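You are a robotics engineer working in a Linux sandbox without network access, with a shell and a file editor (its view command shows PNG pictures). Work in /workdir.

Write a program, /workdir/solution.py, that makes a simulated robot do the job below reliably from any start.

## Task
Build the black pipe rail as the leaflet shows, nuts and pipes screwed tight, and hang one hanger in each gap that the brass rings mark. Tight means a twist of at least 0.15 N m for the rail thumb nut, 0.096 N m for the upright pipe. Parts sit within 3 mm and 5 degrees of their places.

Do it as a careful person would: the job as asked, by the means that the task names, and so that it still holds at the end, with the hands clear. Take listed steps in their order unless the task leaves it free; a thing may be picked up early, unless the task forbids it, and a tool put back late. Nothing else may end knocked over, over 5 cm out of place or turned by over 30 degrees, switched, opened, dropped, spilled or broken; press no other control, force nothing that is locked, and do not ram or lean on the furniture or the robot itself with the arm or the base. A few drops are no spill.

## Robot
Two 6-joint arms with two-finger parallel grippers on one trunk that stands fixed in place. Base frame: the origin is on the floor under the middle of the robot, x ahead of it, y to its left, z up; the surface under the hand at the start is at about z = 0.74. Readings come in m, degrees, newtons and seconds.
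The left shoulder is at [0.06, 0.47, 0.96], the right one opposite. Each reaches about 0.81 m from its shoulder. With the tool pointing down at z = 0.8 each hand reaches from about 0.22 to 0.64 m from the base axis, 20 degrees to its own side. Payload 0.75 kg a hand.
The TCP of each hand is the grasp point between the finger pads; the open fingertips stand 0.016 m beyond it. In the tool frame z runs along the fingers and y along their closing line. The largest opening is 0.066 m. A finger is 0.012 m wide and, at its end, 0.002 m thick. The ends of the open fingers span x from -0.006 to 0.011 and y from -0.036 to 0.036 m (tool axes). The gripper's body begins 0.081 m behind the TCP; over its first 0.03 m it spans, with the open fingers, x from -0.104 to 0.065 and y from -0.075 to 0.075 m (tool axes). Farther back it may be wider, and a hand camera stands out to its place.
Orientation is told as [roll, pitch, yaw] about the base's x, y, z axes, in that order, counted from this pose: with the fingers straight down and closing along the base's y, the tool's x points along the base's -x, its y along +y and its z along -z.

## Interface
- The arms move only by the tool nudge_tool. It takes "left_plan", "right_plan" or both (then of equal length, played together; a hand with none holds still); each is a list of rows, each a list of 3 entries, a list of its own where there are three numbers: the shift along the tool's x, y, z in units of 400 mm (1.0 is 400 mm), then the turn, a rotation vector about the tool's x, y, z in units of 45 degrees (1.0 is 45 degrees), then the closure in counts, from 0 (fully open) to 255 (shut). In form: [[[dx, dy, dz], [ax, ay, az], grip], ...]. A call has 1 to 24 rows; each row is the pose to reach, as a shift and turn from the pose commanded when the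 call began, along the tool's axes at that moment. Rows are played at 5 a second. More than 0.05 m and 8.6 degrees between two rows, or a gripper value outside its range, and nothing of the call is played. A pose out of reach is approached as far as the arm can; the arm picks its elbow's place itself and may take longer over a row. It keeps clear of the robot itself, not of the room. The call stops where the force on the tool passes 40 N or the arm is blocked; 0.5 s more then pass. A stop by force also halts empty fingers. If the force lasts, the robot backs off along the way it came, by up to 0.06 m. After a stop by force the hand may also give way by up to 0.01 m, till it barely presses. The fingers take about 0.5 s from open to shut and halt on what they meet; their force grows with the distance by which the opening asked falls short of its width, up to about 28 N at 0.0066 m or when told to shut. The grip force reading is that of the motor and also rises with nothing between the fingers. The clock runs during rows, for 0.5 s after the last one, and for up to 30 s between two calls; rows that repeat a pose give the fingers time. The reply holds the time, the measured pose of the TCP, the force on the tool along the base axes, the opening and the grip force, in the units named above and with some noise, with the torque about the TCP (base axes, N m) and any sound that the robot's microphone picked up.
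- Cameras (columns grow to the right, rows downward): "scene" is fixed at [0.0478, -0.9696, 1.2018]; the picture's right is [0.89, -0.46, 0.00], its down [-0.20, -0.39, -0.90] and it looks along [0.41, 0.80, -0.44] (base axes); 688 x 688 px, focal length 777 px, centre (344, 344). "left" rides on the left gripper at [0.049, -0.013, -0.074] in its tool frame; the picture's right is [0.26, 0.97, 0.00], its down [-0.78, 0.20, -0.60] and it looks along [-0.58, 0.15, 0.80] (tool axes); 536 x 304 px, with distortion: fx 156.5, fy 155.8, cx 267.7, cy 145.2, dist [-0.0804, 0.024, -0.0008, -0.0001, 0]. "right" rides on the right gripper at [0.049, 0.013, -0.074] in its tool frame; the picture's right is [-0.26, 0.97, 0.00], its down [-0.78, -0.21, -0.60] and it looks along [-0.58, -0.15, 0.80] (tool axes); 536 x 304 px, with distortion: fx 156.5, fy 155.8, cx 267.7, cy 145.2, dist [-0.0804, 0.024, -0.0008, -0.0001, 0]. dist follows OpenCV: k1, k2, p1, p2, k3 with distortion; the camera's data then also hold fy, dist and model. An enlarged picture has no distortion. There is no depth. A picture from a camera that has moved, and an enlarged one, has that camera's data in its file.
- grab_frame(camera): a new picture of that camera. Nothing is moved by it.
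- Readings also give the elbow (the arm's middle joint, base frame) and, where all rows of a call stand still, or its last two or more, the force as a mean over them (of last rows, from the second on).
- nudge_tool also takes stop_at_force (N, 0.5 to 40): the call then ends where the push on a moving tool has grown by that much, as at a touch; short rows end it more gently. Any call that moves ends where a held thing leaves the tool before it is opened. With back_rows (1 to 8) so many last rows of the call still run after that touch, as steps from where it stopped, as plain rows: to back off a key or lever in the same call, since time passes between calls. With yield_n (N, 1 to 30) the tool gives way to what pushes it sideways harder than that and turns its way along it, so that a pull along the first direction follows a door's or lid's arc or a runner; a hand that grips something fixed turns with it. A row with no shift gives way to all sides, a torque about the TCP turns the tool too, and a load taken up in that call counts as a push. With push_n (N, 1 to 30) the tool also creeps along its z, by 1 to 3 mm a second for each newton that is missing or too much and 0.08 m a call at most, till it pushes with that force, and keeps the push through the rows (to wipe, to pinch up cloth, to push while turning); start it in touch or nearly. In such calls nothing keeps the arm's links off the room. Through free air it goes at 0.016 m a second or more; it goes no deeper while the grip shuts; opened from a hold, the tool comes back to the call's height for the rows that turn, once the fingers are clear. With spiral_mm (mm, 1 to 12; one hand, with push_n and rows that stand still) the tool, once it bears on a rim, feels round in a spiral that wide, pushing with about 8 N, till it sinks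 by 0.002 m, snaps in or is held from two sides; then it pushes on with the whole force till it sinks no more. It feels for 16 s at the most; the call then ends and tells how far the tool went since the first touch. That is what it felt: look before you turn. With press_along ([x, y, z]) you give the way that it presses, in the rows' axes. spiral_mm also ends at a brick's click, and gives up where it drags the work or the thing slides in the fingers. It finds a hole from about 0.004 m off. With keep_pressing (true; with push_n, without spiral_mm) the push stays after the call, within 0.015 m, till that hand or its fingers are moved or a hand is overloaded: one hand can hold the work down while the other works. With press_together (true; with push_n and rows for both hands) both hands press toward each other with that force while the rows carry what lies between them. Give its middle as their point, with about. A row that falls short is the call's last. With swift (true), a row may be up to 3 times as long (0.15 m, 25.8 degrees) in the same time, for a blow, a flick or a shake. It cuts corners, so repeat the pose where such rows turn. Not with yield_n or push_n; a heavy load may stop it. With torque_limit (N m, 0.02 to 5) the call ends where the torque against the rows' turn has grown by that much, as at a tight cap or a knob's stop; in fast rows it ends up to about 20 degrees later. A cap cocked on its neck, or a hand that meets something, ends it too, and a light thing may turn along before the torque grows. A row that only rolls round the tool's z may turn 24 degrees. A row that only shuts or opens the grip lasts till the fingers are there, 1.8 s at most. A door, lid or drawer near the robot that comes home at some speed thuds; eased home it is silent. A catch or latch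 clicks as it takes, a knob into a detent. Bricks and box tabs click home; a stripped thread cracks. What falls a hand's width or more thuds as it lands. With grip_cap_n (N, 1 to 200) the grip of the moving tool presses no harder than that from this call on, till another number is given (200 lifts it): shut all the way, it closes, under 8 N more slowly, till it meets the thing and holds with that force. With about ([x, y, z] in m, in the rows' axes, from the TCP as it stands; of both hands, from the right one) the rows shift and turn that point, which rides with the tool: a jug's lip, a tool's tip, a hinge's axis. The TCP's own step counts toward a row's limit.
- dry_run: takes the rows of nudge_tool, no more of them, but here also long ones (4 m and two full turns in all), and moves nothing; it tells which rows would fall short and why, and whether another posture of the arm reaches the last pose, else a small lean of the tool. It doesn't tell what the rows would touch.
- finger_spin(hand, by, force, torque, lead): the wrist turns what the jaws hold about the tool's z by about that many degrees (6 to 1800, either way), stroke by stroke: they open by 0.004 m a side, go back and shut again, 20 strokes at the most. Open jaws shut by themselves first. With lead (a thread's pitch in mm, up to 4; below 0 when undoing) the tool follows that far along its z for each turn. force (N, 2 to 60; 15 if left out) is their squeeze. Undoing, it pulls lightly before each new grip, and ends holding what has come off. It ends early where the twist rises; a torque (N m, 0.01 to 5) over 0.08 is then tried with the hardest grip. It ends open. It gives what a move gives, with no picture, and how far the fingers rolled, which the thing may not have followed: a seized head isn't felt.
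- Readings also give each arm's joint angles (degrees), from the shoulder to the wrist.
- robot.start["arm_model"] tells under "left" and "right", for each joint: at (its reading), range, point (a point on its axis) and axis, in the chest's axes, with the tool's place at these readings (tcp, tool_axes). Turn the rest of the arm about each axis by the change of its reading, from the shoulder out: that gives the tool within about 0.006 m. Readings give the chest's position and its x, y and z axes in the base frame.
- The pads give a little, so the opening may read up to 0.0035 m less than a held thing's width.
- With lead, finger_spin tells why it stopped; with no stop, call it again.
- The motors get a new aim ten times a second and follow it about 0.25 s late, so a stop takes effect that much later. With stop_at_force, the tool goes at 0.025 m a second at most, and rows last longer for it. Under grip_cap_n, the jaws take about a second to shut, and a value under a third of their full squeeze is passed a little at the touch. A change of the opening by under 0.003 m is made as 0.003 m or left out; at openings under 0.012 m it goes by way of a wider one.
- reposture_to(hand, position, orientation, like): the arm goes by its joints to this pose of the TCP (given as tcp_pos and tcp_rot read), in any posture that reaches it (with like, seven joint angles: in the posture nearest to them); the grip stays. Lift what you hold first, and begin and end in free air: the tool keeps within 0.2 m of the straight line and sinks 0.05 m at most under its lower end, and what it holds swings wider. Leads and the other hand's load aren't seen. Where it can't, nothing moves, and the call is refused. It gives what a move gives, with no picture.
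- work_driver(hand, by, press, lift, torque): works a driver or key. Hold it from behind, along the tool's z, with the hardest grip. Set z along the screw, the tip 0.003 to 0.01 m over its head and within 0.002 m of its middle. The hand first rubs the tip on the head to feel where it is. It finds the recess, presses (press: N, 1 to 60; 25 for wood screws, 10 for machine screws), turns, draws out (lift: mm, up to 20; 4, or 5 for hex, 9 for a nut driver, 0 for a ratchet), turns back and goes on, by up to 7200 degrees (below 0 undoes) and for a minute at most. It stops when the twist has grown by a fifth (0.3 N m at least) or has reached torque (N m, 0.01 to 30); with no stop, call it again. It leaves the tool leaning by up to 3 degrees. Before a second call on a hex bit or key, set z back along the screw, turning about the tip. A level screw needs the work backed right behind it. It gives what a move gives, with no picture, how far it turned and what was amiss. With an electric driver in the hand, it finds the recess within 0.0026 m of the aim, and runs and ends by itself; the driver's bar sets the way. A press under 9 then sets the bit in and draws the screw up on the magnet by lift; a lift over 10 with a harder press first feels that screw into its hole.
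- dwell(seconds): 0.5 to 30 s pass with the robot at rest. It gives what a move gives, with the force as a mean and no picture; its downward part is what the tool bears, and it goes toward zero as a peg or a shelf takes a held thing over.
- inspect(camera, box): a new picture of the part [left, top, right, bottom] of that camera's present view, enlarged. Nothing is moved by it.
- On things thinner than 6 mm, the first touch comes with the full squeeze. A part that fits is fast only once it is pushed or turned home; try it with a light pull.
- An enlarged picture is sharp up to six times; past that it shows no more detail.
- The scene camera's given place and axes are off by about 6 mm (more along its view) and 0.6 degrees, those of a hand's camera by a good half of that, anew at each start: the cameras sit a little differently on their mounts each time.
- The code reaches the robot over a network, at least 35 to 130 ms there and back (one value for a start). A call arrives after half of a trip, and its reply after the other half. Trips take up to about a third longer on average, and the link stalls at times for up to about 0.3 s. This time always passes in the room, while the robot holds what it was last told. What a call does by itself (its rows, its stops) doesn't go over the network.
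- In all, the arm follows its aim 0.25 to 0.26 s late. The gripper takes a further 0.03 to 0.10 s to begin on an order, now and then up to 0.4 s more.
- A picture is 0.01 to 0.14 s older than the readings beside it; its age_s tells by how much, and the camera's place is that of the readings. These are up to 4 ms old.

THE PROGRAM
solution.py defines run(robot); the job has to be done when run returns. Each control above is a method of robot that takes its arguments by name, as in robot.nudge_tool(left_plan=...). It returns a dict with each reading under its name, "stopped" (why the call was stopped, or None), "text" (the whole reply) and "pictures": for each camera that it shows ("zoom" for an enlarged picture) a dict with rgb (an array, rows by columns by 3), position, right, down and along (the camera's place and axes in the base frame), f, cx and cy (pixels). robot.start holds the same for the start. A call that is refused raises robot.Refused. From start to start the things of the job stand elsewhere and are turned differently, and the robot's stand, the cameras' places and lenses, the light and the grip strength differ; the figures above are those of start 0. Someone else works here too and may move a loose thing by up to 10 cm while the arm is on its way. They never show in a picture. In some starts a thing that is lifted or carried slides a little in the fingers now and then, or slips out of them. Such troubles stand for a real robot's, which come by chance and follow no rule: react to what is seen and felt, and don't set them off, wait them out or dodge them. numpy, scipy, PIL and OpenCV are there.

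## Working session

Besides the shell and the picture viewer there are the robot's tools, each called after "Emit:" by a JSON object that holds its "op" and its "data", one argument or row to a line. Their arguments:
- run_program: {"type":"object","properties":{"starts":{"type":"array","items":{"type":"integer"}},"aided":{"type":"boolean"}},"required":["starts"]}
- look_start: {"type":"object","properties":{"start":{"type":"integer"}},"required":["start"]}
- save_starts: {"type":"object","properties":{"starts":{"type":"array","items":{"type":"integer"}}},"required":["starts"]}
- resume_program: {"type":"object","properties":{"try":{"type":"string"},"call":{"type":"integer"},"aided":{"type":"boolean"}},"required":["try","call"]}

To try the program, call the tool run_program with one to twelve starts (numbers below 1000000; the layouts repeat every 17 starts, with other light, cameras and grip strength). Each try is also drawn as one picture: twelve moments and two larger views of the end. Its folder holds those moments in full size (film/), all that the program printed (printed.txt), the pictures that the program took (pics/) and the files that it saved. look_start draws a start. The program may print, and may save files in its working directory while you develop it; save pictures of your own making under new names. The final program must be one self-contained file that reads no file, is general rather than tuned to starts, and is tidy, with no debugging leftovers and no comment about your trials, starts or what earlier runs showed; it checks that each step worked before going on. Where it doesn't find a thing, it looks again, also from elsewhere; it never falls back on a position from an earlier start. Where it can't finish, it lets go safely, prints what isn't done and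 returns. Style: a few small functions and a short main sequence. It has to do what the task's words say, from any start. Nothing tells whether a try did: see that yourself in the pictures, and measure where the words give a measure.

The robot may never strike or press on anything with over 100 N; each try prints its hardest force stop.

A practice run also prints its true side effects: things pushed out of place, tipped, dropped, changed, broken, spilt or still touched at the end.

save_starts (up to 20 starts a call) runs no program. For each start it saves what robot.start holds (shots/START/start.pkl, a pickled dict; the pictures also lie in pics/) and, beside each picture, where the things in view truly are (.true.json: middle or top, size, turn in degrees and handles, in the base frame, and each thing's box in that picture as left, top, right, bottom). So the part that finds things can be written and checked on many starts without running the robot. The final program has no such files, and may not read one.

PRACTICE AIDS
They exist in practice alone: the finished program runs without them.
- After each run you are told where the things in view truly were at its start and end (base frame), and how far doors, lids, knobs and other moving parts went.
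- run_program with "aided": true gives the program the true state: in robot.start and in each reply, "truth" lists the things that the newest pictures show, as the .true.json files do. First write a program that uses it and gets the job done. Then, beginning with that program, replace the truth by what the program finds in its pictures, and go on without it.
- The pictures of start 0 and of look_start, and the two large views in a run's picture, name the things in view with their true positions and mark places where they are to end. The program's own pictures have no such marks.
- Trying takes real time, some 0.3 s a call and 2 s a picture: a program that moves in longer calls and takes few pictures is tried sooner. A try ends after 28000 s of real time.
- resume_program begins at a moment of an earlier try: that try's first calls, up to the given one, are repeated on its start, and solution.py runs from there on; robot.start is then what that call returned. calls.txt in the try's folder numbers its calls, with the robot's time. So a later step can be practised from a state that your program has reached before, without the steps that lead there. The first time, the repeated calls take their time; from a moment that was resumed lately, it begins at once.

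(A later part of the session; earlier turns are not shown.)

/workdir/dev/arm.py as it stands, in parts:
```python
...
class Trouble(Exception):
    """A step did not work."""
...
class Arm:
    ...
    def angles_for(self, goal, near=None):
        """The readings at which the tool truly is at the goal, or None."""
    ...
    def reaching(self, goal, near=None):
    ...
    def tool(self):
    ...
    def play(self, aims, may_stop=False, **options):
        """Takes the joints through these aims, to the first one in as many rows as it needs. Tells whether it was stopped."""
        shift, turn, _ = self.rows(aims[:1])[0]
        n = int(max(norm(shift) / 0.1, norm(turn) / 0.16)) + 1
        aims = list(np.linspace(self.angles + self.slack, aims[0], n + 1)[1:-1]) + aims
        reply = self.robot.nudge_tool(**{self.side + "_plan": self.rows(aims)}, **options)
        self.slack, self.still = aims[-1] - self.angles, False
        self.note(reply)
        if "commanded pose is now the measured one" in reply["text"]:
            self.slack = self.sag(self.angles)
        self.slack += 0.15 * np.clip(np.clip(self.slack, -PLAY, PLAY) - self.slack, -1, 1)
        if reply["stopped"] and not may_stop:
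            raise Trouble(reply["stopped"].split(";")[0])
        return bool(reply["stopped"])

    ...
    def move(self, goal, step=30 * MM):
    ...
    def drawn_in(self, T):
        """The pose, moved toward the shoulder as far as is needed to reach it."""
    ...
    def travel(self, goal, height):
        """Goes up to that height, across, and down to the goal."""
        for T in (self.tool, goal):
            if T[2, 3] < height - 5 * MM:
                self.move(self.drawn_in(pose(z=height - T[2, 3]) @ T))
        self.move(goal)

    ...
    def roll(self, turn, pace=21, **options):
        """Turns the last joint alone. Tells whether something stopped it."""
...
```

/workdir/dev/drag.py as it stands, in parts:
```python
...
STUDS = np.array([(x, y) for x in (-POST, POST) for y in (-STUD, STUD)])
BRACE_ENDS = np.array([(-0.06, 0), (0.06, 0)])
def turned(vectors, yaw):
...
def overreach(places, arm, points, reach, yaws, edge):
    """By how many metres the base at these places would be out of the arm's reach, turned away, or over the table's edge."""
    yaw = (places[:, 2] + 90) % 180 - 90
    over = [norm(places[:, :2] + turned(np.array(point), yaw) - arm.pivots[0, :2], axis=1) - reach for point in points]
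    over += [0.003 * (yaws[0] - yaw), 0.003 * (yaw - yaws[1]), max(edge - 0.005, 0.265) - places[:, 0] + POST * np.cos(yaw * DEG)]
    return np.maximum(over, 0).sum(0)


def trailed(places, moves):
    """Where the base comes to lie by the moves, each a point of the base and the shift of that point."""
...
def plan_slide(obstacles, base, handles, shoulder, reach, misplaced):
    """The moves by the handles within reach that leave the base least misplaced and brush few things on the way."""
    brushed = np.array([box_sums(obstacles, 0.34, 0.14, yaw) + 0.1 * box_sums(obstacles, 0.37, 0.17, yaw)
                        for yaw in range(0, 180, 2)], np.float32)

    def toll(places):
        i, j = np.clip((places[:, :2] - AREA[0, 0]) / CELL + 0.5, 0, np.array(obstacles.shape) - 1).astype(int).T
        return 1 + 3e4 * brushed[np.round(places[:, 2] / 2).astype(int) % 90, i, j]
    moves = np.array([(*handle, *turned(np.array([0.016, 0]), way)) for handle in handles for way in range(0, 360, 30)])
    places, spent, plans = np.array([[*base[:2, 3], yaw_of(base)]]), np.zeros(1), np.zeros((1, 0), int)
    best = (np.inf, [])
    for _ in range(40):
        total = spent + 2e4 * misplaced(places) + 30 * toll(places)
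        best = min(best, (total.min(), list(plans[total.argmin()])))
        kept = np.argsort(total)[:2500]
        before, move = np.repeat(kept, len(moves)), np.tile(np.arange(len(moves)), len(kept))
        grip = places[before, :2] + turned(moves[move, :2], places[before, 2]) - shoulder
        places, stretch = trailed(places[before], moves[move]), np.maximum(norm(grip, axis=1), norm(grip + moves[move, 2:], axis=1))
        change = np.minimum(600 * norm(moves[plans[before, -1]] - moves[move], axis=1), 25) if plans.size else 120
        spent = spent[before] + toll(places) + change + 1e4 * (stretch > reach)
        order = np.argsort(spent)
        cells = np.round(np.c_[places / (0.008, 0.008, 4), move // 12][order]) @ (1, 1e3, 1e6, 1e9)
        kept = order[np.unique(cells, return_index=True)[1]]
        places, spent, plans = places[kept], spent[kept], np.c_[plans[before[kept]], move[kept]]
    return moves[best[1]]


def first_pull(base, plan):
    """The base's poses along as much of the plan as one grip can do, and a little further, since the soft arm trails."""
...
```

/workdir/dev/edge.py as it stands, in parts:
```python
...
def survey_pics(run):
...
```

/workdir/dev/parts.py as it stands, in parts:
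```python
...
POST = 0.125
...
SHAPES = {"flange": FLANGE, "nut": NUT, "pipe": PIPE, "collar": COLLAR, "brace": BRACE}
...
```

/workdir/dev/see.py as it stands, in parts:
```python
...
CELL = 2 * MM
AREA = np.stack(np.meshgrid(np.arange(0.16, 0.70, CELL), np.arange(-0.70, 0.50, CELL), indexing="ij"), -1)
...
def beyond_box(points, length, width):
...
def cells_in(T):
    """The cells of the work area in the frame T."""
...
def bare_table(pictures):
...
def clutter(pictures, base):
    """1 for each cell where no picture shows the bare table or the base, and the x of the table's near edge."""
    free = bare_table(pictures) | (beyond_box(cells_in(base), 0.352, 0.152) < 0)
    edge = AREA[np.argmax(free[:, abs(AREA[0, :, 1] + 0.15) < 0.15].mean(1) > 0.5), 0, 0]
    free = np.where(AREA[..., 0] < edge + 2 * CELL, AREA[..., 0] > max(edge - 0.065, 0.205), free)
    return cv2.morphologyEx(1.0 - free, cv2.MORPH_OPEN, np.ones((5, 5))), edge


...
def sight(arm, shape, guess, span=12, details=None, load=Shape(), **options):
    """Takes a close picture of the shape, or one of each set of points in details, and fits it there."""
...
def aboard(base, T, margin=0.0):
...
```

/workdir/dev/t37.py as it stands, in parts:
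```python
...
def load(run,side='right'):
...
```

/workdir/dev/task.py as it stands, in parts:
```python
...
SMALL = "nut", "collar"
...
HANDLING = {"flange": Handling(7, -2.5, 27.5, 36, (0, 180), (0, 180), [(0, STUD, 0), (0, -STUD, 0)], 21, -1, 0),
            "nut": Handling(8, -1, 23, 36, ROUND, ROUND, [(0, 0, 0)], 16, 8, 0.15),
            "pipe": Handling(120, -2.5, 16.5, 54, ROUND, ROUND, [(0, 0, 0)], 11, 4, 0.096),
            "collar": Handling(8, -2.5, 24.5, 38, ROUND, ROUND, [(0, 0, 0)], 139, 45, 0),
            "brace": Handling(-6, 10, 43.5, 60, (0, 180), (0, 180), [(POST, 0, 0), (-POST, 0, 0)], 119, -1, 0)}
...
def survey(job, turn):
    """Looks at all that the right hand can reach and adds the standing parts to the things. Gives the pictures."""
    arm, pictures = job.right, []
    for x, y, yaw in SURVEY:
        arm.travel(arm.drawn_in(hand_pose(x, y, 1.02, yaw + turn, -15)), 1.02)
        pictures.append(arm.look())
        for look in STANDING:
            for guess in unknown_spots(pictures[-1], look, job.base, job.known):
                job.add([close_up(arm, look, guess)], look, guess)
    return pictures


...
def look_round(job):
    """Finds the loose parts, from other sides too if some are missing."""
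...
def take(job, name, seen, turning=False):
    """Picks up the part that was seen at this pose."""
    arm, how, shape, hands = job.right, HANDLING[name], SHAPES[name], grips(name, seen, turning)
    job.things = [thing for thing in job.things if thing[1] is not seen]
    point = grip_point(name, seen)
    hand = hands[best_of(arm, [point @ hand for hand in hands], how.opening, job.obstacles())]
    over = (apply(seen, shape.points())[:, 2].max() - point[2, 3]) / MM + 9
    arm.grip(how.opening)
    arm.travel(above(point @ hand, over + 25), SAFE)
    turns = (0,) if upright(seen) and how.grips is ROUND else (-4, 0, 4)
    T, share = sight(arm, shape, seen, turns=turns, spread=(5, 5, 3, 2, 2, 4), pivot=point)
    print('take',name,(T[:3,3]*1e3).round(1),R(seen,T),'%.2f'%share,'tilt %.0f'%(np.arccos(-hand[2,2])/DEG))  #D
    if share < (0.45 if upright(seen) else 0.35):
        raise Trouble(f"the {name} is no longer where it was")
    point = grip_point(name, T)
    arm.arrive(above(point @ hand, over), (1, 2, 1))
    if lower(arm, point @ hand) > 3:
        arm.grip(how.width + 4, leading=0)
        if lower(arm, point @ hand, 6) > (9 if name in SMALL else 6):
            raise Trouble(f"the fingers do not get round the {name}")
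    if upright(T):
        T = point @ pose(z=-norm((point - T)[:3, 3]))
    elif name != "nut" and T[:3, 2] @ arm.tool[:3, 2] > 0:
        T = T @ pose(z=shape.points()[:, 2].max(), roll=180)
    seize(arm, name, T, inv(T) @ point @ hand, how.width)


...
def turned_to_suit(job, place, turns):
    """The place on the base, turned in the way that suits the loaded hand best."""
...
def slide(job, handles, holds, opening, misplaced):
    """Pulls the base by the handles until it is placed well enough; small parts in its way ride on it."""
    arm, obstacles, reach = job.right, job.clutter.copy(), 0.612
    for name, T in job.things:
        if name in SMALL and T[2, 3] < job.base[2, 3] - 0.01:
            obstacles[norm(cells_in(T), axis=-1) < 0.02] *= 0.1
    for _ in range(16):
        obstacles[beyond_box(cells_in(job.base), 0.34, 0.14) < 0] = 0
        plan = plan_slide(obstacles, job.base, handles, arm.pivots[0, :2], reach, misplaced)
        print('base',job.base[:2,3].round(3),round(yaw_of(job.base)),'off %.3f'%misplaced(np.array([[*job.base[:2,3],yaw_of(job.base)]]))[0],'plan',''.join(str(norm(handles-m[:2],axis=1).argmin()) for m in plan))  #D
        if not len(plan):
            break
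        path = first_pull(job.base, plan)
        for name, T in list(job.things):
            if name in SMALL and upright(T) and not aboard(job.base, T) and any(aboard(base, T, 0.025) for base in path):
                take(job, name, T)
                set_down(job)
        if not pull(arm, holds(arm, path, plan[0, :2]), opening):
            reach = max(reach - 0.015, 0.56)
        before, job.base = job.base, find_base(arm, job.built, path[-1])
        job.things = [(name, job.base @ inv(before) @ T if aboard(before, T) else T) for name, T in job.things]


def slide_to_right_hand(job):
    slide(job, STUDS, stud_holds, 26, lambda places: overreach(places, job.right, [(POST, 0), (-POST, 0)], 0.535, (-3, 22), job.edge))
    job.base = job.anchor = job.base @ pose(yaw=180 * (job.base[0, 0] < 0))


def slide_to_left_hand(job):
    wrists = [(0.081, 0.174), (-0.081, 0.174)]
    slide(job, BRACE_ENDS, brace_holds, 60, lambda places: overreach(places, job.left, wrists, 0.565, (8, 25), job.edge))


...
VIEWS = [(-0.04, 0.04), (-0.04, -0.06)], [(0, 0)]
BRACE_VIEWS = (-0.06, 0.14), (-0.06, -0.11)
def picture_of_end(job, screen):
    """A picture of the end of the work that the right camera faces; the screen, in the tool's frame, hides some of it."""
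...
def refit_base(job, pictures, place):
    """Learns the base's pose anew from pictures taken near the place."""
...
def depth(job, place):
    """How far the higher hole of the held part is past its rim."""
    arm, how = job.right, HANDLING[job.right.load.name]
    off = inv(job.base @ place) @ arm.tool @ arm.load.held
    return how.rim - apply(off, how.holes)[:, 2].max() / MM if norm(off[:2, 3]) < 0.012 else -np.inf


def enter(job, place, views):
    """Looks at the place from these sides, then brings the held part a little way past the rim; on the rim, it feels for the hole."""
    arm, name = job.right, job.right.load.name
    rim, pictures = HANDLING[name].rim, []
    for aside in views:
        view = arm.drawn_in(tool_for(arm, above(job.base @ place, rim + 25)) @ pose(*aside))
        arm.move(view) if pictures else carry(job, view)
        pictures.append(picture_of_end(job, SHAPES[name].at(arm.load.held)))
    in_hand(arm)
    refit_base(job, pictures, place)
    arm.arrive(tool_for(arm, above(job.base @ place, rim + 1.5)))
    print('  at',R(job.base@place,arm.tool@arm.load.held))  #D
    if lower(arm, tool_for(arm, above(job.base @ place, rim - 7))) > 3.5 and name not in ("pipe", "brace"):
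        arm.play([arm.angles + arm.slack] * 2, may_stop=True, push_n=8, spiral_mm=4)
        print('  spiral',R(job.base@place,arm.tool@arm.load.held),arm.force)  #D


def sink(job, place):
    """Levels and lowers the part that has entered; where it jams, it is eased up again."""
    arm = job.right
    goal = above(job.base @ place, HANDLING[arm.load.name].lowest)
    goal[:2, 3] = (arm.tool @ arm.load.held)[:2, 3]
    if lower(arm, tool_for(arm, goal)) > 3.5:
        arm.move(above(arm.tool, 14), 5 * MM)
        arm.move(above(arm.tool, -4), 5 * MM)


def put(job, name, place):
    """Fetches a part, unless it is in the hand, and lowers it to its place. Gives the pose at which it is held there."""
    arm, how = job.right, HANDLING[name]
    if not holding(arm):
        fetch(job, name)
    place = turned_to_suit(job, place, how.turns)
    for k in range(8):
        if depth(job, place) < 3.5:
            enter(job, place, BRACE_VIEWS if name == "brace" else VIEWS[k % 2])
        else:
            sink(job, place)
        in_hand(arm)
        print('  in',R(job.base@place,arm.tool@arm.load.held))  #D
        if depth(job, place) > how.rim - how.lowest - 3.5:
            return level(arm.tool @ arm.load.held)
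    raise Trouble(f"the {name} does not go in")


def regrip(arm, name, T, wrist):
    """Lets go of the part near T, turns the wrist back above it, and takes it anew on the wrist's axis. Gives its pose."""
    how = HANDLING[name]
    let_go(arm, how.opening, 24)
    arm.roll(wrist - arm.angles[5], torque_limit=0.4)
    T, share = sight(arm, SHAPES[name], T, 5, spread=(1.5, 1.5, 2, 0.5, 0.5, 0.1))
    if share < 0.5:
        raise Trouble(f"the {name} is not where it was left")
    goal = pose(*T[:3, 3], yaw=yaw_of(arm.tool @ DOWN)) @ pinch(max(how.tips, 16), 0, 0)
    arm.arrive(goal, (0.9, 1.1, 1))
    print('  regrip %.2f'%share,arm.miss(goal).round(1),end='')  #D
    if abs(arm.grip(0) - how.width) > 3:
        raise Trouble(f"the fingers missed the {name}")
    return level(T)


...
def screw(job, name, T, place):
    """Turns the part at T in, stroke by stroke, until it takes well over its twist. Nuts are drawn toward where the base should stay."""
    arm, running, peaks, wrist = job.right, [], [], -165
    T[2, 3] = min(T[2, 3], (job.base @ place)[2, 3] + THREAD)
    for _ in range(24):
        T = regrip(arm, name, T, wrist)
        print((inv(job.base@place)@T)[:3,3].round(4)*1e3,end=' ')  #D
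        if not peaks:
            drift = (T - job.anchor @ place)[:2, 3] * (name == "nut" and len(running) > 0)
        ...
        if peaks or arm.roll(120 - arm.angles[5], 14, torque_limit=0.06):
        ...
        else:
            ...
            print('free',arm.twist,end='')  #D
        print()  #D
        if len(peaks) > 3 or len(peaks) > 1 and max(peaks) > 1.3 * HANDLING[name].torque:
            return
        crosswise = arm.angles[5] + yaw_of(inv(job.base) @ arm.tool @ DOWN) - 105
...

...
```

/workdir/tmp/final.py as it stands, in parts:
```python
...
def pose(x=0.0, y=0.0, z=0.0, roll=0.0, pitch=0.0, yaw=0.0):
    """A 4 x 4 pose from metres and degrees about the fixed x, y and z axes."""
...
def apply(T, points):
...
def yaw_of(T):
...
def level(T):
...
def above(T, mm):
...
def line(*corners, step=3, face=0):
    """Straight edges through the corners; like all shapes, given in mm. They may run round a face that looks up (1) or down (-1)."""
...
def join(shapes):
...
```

View /workdir/tmp/a.png

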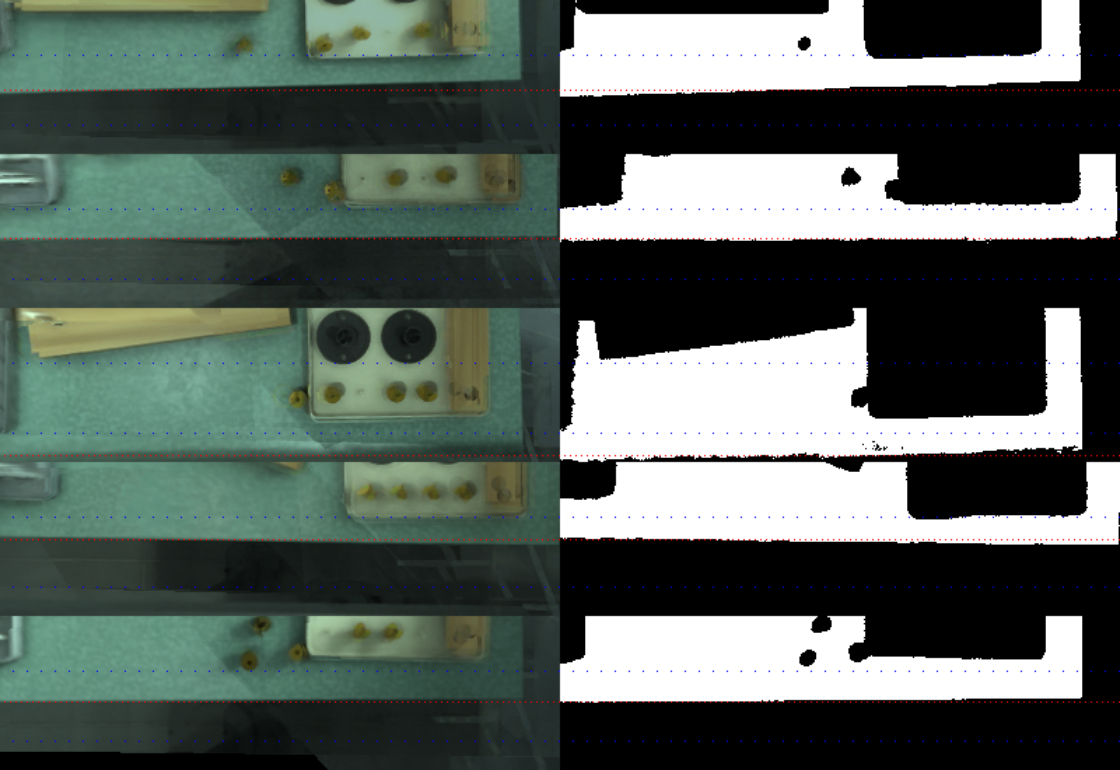

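```bash
cd /workdir/dev; python showlog.py 053_start158 1145 1153 | cut -c1-140; grep -E "^38[0-9] " ../runs/053_start156/fits.txt;  python showlog.py 053_start156 378 388 | cut -c1-140; W=330 C=3 python fs.py 053_start156 p389 388 053_start159 644
```

```text
1145 1 rows -0.2 0.1 3.6 | 535.5 -200.7 850.4 F 1.4 1.6 5.1 M -0.12 0.23 -0.14 g 0.0238 
1146 1 rows 0.1 0.1 3.6 | 535.2 -201.0 847.6 F -0.5 0.7 5.1 M -0.16 0.32 -0.04 g 0.0238 
1147 1 rows -0.1 0.3 3.3 | 535.3 -200.8 846.3 F -1.9 -0.3 5.4 M -0.25 0.34 -0.07 g 0.0238 
1148 1 rows 0.2 0.1 1.9 | 535.2 -200.7 845.8 F -2.9 -1.4 6.3 M -0.31 0.35 0.01 g 0.0238 
1149 1 rows 0.3 -0.1 1.4 | 535.3 -200.8 845.0 F -2.5 -1.8 7.4 M -0.13 0.4 0.06 g 0.0238 
1150 dwell | 535.3 -200.8 844.6 F -3.7 -1.6 7.0 M -0.13 0.36 0.07 g 0.0238 
1152 3 rows -1.2 1.3 52.0 | 553.1 -196.7 845.6 F -2.0 -0.5 -0.6 M -0.03 -0.07 -0.01 g 0.0388 stopped in row 3 (right hand): the force on the
1153 7 rows -18.6 -3.8 -120.9 | 553.3 -196.6 952.4 F -0.1 0.2 -4.7 M -0.02 -0.11 -0.07 g 0.0388 
388 136 [ 514.1 -172.1  771.5] 0.17
379 1 rows 0.3 -15.3 -8.4 | 517.4 -167.8 831.6 F 1.0 0.0 -5.3 M 0.0 -0.15 -0.08 g 0.0368 
380 5 rows -8.6 20.9 48.8 | 521.2 -180.3 803.3 F 0.8 1.1 1.8 M -0.02 0.1 0.08 g 0.0368 
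381 2 rows -0.0 0.0 -0.0 | 517.0 -181.8 799.0 F -10.5 -5.8 2.8 M -0.07 -0.05 0.08 g 0.0229 
382 1 rows -1.3 -3.8 -2.5 | 517.0 -181.8 799.0 F -5.8 -5.3 -0.1 M -0.09 -0.17 -0.04 g 0.0229 
383 22 rows 0.0 0.1 0.0 | 517.9 -189.5 798.4 F 3.3 -0.3 4.6 M 0.01 -0.05 0.18 g 0.0226 
384 2 rows -8.1 -0.2 -1.3 | 516.3 -187.9 797.5 F 4.0 3.2 -1.0 M 0.08 -0.05 -0.02 g 0.0365 
385 2 rows 0.8 2.1 -32.5 | 514.9 -189.0 820.5 F 0.4 0.8 -3.5 M -0.03 -0.04 -0.07 g 0.0365 
386 16 rows 0.0 -0.1 -0.0 | 518.2 -187.4 826.7 F 1.1 0.7 -2.8 M 0.0 -0.1 -0.09 g 0.0365 
387 dwell | 518.1 -187.3 826.9 F 0.5 0.7 -2.3 M 0.03 -0.08 -0.09 g 0.0365 Traceback (most recent call last):
  File "/workdir/dev/fs.py", line 7, in <module>
    f=F[int(a)] if a[0]=='-' else glob.glob(run+'/pics/*%03d*.png'%int(a[1:]))[0] if a[0]=='p' else f'{run}/fits/{a}.jpg'
                                  ~~~~~~~~~~~~~~~~~~~~~~~~~~~~~~~~~~~~~~~~~~~~^^^
IndexError: list index out of range
```

```bash
cd /workdir/dev; python - <<'E'
import pickle,glob,numpy as np
for d in sorted(glob.glob('../runs/053_*'))+sorted(glob.glob('../runs/04[29]_*')):
    L=pickle.load(open(d+'/log.pkl','rb'))
    for k,(n,kw,r,_) in enumerate(L):
        if 'spiral_mm' in kw:
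            t=[l for l in r['text'].split('\n') if not l.startswith(('left','right','chest','time'))]
            print(d[-3:],k,'cmd=meas' if 'now the measured' in r['text'] else 'NO',' '.join(t).replace('the right tool went since the first touch','').replace('; the commanded pose is now the measured one','')[:150], 'dz %.1f'%((r['right_tcp_pos'][2]-L[k-1][2]['right_tcp_pos'][2])*1e3))
E
```

```text
158 757 cmd=meas : [0.0012, 0.0032, -0.0122] stopped in row 2 (right hand): it sank and bears again, or is held from two sides dz -12.1
158 1140 NO  dz -74.9
159 637 cmd=meas : [0.0061, -0.0105, -0.0069] stopped in row 2 (right hand): it sank and bears again, or is held from two sides dz -6.9
161 325 cmd=meas : [-0.0013, -0.0078, -0.0105] stopped in row 2 (right hand): it sank and bears again, or is held from two sides dz -10.4
163 384 cmd=meas : [0.0022, 0.0003, -0.0101] stopped in row 2 (right hand): it sank and bears again, or is held from two sides dz -10.2
166 1046 NO : [-0.0001, -0.0001, -0.0018] dz -11.6
168 256 cmd=meas : [-0.0038, -0.0042, -0.0215] stopped in row 2 (right hand): it sank and bears again, or is held from two sides dz -21.1
168 308 cmd=meas : [-0.0043, 0.0018, -0.022] stopped in row 2 (right hand): it sank and bears again, or is held from two sides dz -21.8
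169 557 cmd=meas : [0.0006, 0.0029, -0.011] stopped in row 2 (right hand): it sank and bears again, or is held from two sides dz -11.2
169 907 cmd=meas : [0.0002, 0.0026, -0.0126] stopped in row 2 (right hand): it sank and bears again, or is held from two sides dz -12.4
154 638 cmd=meas : [-0.0041, -0.0074, -0.0104] stopped in row 2 (right hand): it sank and bears again, or is held from two sides dz -10.5
154 965 cmd=meas : [-0.0008, 0.0011, -0.0103] stopped in row 2 (right hand): it sank and bears again, or is held from two sides dz -10.2
164 1349 cmd=meas : [0.0015, 0.0019, -0.0101] stopped in row 2 (right hand): it sank and bears again, or is held from two sides dz -10.3
```

```bash
cd /workdir/dev && cat > sub.py <<'E'
def sub(f,a,b):
    s=open('/workdir/dev/'+f).read(); assert s.count(a)==1,(f,s.count(a),a); open('/workdir/dev/'+f,'w').write(s.replace(a,b))
E
python - <<'E'
from sub import sub
sub('arm.py','''if "commanded pose is now the measured one" in reply["text"]:''','''if "commanded pose is now the measured one" in reply["text"] or "push_n" in options:''')
sub('arm.py','''                self.move(self.drawn_in(pose(z=height - T[2, 3]) @ T))
''','''                T = self.drawn_in(pose(z=height - T[2, 3]) @ T)
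                self.move(T if self.angles_for(T) is not None else self.drawn_in(level(T @ DOWN) @ DOWN))
''')
sub('arm.py','''        """Goes up to that height, across, and down to the goal."""''','''        """Goes up to that height, where the wrist may have to stand upright, then across and down to the goal."""''')
sub('see.py','''    free = bare_table(pictures) | (beyond_box(cells_in(base), 0.352, 0.152) < 0)
    edge = AREA[np.argmax(free[:, abs(AREA[0, :, 1] + 0.15) < 0.15].mean(1) > 0.5), 0, 0]
    free = np.where(AREA[..., 0] < edge + 2 * CELL, AREA[..., 0] > max(edge - 0.065, 0.205), free)
''','''    table = bare_table(pictures)
    edge = AREA[np.argmax(table[:, abs(AREA[0, :, 1] + 0.15) < 0.15].mean(1) > 0.35), 0, 0]
    free = table | (beyond_box(cells_in(base), 0.352, 0.152) < 0)
    free = np.where(AREA[..., 0] < edge + 3 * CELL, AREA[..., 0] > max(edge - 0.015, 0.205), free)
''')
sub('drag.py','''    """By how many metres the base at these places would be out of the arm's reach, turned away, or over the table's edge."""''',
 '''    """By how many metres the base at these places would be out of reach, turned away, too near, or have feet off the table."""''')
sub('drag.py','''    over += [0.003 * (yaws[0] - yaw), 0.003 * (yaw - yaws[1]), max(edge - 0.005, 0.265) - places[:, 0] + POST * np.cos(yaw * DEG)]
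''','''    post = places[:, 0] - POST * np.cos(yaw * DEG)
    foot = post - 0.018 - 0.045 * abs(np.sin(yaw * DEG))
    over += [0.003 * (yaws[0] - yaw), 0.003 * (yaw - yaws[1]), 0.265 - post, 3 * (edge + 0.016 - foot)]
''')
sub('drag.py','''1e4 * (stretch > reach)''','''(75 * np.maximum(stretch - reach, 0)) ** 3''')
sub('drag.py','''    """The moves by the handles within reach that leave the base least misplaced and brush few things on the way."""''',
 '''    """The moves by the handles that leave the base least misplaced, brush few things and stretch the arm little beyond reach."""''')
sub('task.py','''job.clutter.copy(), 0.612''','''job.clutter.copy(), 0.58''')
sub('task.py','''reach = max(reach - 0.015, 0.56)''','''reach = max(reach - 0.015, 0.535)''')
sub('task.py','''        if not len(plan):
            break
        path =''','''        if not len(plan):
            return
        path =''')
sub('task.py','''aboard(before, T) else T) for name, T in job.things]
''','''aboard(before, T) else T) for name, T in job.things]
    raise Trouble("the base does not come to its place")
''')
sub('task.py',''', 0.535, (-3, 22), job.edge''',''', 0.54, (-3, 22), job.edge''')
# verify after the spiral
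sub('task.py','''if norm(off[:2, 3]) < 0.012 else -np.inf''','''if norm(off[:2, 3]) < 4.5 * MM else -np.inf''')
sub('task.py','''push_n=8, spiral_mm=4)
''','''push_n=8, spiral_mm=4)
        refit_base(job, [picture_of_end(job, SHAPES[name].at(arm.load.held))], place)
''')
sub('task.py','''def sink(job, place):
    """Levels and lowers the part that has entered; where it jams, it is eased up again."""
    arm = job.right
    goal = above(job.base @ place, HANDLING[arm.load.name].lowest)
    goal[:2, 3] = (arm.tool @ arm.load.held)[:2, 3]
''','''def sink(job, place, jams):
    """Levels and lowers the part that has entered. Where it jams, it is eased up, to go on along another line."""
    arm = job.right
    goal = above(job.base @ place, HANDLING[arm.load.name].lowest)
    if jams:
        goal[:2, 3] += turned(np.array([0.7 * MM * (jams > 1), 0]), 137 * jams)
    else:
        goal[:2, 3] = (arm.tool @ arm.load.held)[:2, 3]
''')
sub('task.py','''    place = turned_to_suit(job, place, how.turns)
    for k in range(8):
        if depth(job, place) < 3.5:
            enter(job, place, BRACE_VIEWS if name == "brace" else VIEWS[k % 2])
        else:
            sink(job, place)
''','''    place, jams = turned_to_suit(job, place, how.turns), 0
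    for k in range(10):
        if depth(job, place) < 3.5:
            enter(job, place, BRACE_VIEWS if name == "brace" else VIEWS[k % 2])
        else:
            sink(job, place, jams)
            jams += 1
''')
sub('task.py','''        if depth(job, place) > how.rim - how.lowest - 3.5:''','''        if depth(job, place) > min(how.rim - how.lowest - 3.5, 40 if jams > 5 else np.inf):''')
sub('task.py','''    arm.roll(wrist - arm.angles[5], torque_limit=0.4)
    T, share = sight(arm, SHAPES[name], T, 5, spread''','''    arm.roll(wrist - arm.reaching(level(arm.tool @ DOWN) @ DOWN, arm.angles)[5], torque_limit=0.4)
    T, share = sight(arm, SHAPES[name], T, 7, spread''')
sub('task.py','''        print()  #D
''','''        print()  #D
        T[:2, 3] = arm.tool[:2, 3]
''')
sub('task.py','''np.arccos(-hand[2,2])''','''np.arccos(-.99999*hand[2,2])''')
E
cat > simslide.py <<'E'
"""simulates slide A and B with pulling errors on saved surveys"""
import sys,time
from edge import *
rng=np.random.default_rng(1)
def sim(j,obst,handles,mis):
    out=[]; base=j.base; worst=0; minfoot=1; br=0
    for k in range(16):
        obst[beyond_box(cells_in(base),.34,.14)<0]=0
        plan=plan_slide(obst,base,handles,j.right.pivots[0,:2],.58,mis)
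        if not len(plan): break
        path=first_pull(base,plan); worst=max(worst,*[norm(apply(T,(*plan[0,:2],0))[:2]-j.right.pivots[0,:2]) for T in path[:-1]])
        for T in path[:-1]:
            minfoot=min(minfoot,apply(T,[(x*.143,y*.045,0) for x in(1,-1) for y in(1,-1)])[:,0].min()-j.edge); br=max(br,obst[beyond_box(cells_in(T),.34,.14)<0].sum()*4)
        T=path[-2]; base=pose(*T[:2,3]+rng.normal(0,.004,2),T[2,3],yaw=yaw_of(T)+rng.normal(0,1.5)); out.append(str(norm(handles-plan[0,:2],axis=1).argmin()))
    j.base=base
    return '%-7s (%d,%d,%d) off %.3f stretch %.3f foot %3d/%3d brush %d'%(''.join(out),*base[:2,3]*1e3,(yaw_of(base)+90)%180-90,mis(np.array([[*base[:2,3],yaw_of(base)]]))[0],worst,minfoot*1e3,1e3*(apply(base,[(x*.143,y*.045,0) for x in(1,-1) for y in(1,-1)])[:,0].min()-j.edge),br)
for r in sys.argv[1:]:
    j,P=survey_pics(glob.glob('../runs/'+r)[0]); j.clutter,j.edge=clutter(P,j.base); o=j.clutter.copy()
    for name,T in j.things:
        if name in SMALL: o[norm(cells_in(T),axis=-1)<.02]*=.1
    a=sim(j,o.copy(),STUDS,lambda p:overreach(p,j.right,[(POST,0),(-POST,0)],.54,(-3,22),j.edge))
    j.base=j.base@pose(yaw=180*(j.base[0,0]<0))
    b=sim(j,o*(o>.5),BRACE_ENDS,lambda p:overreach(p,j.left,[(.081,.174),(-.081,.174)],.565,(8,25),j.edge))
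    print(int(r[-3:])%17,'e%d'%(j.edge*1e3),a,'|',b,flush=True)
E
(python simslide.py 053_start{155,156,157,158,159,160,161,162} > ../tmp/s1.txt 2>&1 &  python simslide.py 053_start{163,166,168,169} 049_start{164,165,167,171} 042_start153 > ../tmp/s2.txt 2>&1; wait); cat ../tmp/s1.txt ../tmp/s2.txt
```

```text
2 e256 1223    (431,-254,0) off 0.002 stretch 0.614 foot  30/ 31 brush 44 | 11      (443,-118,20) off 0.000 stretch 0.574 foot  31/ 37 brush 0
3 e248 1313333222 (409,-204,-3) off 0.001 stretch 0.593 foot  16/ 15 brush 24 | 11      (434,-94,13) off 0.000 stretch 0.583 foot  15/ 36 brush 0
4 e208 0122    (391,-205,3) off 0.000 stretch 0.603 foot  27/ 38 brush 55 | 1       (411,-124,13) off 0.000 stretch 0.544 foot  38/ 53 brush 0
5 e204 313     (393,-183,-3) off 0.001 stretch 0.575 foot  42/ 44 brush 0 | 1       (410,-106,10) off 0.000 stretch 0.555 foot  44/ 57 brush 0
6 e266 002220  (433,-266,-1) off 0.000 stretch 0.598 foot  14/ 23 brush 48 | 11      (454,-118,25) off 0.001 stretch 0.584 foot  23/ 40 brush 0
7 e258 13222   (423,-210,1) off 0.014 stretch 0.626 foot  20/ 21 brush 1160 | 10101   (424,-152,25) off 0.002 stretch 0.552 foot  20/ 18 brush 52
8 e206 12      (398,-197,0) off 0.000 stretch 0.590 foot  40/ 49 brush 0 | 1       (405,-128,11) off 0.004 stretch 0.532 foot  44/ 50 brush 0
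9 e186 022     (408,-208,-1) off 0.000 stretch 0.587 foot  45/ 77 brush 11 | 1       (406,-114,16) off 0.000 stretch 0.552 foot  74/ 70 brush 0
10 e222 3       (409,-218,5) off 0.003 stretch 0.340 foot  40/ 41 brush 0 | 01111   (393,-207,10) off 0.059 stretch 0.478 foot  10/ 22 brush 124
13 e168 30312   (398,-194,-2) off 0.000 stretch 0.572 foot  54/ 86 brush 96 | 1       (399,-125,9) off 0.001 stretch 0.525 foot  75/ 82 brush 0
15 e208 31122   (395,-186,0) off 0.001 stretch 0.597 foot  37/ 44 brush 40 | 1       (401,-116,10) off 0.000 stretch 0.542 foot  44/ 44 brush 0
16 e190 2       (406,-219,3) off 0.000 stretch 0.522 foot  47/ 70 brush 0 | 01      (388,-198,19) off 0.026 stretch 0.496 foot  48/ 48 brush 192
11 e168 12032   (399,-193,-2) off 0.000 stretch 0.592 foot  63/ 86 brush 59 | 1       (384,-103,13) off 0.002 stretch 0.541 foot  67/ 67 brush 0
12 e208 3       (390,-197,-2) off 0.000 stretch 0.592 foot  38/ 38 brush 0 | 011     (404,-180,20) off 0.017 stretch 0.557 foot  38/ 47 brush 124
14 e216 11303232 (394,-190,-3) off 0.000 stretch 0.627 foot  34/ 33 brush 1520 | 010101  (384,-178,20) off 0.005 stretch 0.546 foot  19/ 19 brush 280
1 e262 03      (430,-260,-2) off 0.000 stretch 0.593 foot  20/ 24 brush 58 | 1010110 (452,-149,22) off 0.021 stretch 0.577 foot  23/ 40 brush 20
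0 e214 10212   (393,-175,-4) off 0.004 stretch 0.599 foot  41/ 33 brush 0 | 1       (413,-96,10) off 0.000 stretch 0.564 foot  33/ 50 brush 0
```

```bash
cd /workdir/dev && cat > showplan.py <<'E'
import sys
from edge import *
ims=[]
for r in sys.argv[1:]:
    j,P=survey_pics(glob.glob('../runs/'+r)[0]); j.clutter,j.edge=clutter(P,j.base); o=j.clutter.copy()
    for name,T in j.things:
        if name in SMALL: o[norm(cells_in(T),axis=-1)<.02]*=.1
    o[beyond_box(cells_in(j.base),.34,.14)<0]=0
    mis=lambda p:overreach(p,j.right,[(POST,0),(-POST,0)],.545,(-3,22),j.edge)
    plan=plan_slide(o,j.base,STUDS,j.right.pivots[0,:2],.58,mis); p=np.array([[*j.base[:2,3],yaw_of(j.base)]])
    im=cv2.cvtColor((255*(1-o)).astype(np.uint8),cv2.COLOR_GRAY2BGR); print(r,''.join(str(norm(STUDS-m[:2],axis=1).argmin()) for m in plan))
    for k,m in enumerate(plan):
        if k%3==0: im[abs(beyond_box(cells_in(pose(*p[0,:2],yaw=p[0,2])),.34,.14))<.001]=(255-6*k,0,6*k)
        p=trailed(p,m[None])
    im[abs(beyond_box(cells_in(pose(*p[0,:2],yaw=p[0,2])),.34,.14))<.002]=(0,200,0); print(p,mis(p))
    ims.append(im[:,130:460][::-1,::-1])
cv2.imwrite('../tmp/a.png',cv2.resize(np.hstack(ims),None,fx=1.2,fy=1.2))
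E
python showplan.py 053_start160 049_start167 053_start156
```

```text
053_start160 11111133333333222222222333
[[  0.42382505  -0.21228751 177.37560939]] [0.00501429]
049_start167 11111133333333333333333333330
[[  0.40244113  -0.19858011 178.06193543]] [0.]
053_start156 111133333330000033333333333333
[[  0.41705435  -0.20849292 179.34060503]] [0.00286175]
```

View /workdir/tmp/a.png

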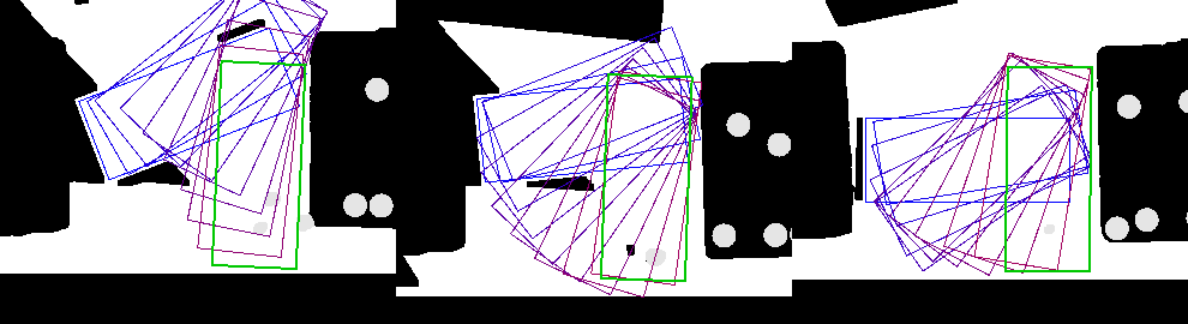

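```bash
cd /workdir/dev && python - <<'E'
from sub import sub
sub('task.py',''', 0.54, (-3, 22), job.edge''',''', 0.545, (-3, 22), job.edge''')
sub('task.py','''    wrists = [(0.081, 0.174), (-0.081, 0.174)]
''','''    wrists = [(0.081, 0.174), (-0.081, 0.174)]
    look_round(job)
''')
sub('task.py','''        for look in STANDING:
            for guess''','''        for look in STANDING if job.needed else []:
            for guess''')
E
python -c "import main"
```

```text
(no output)
```

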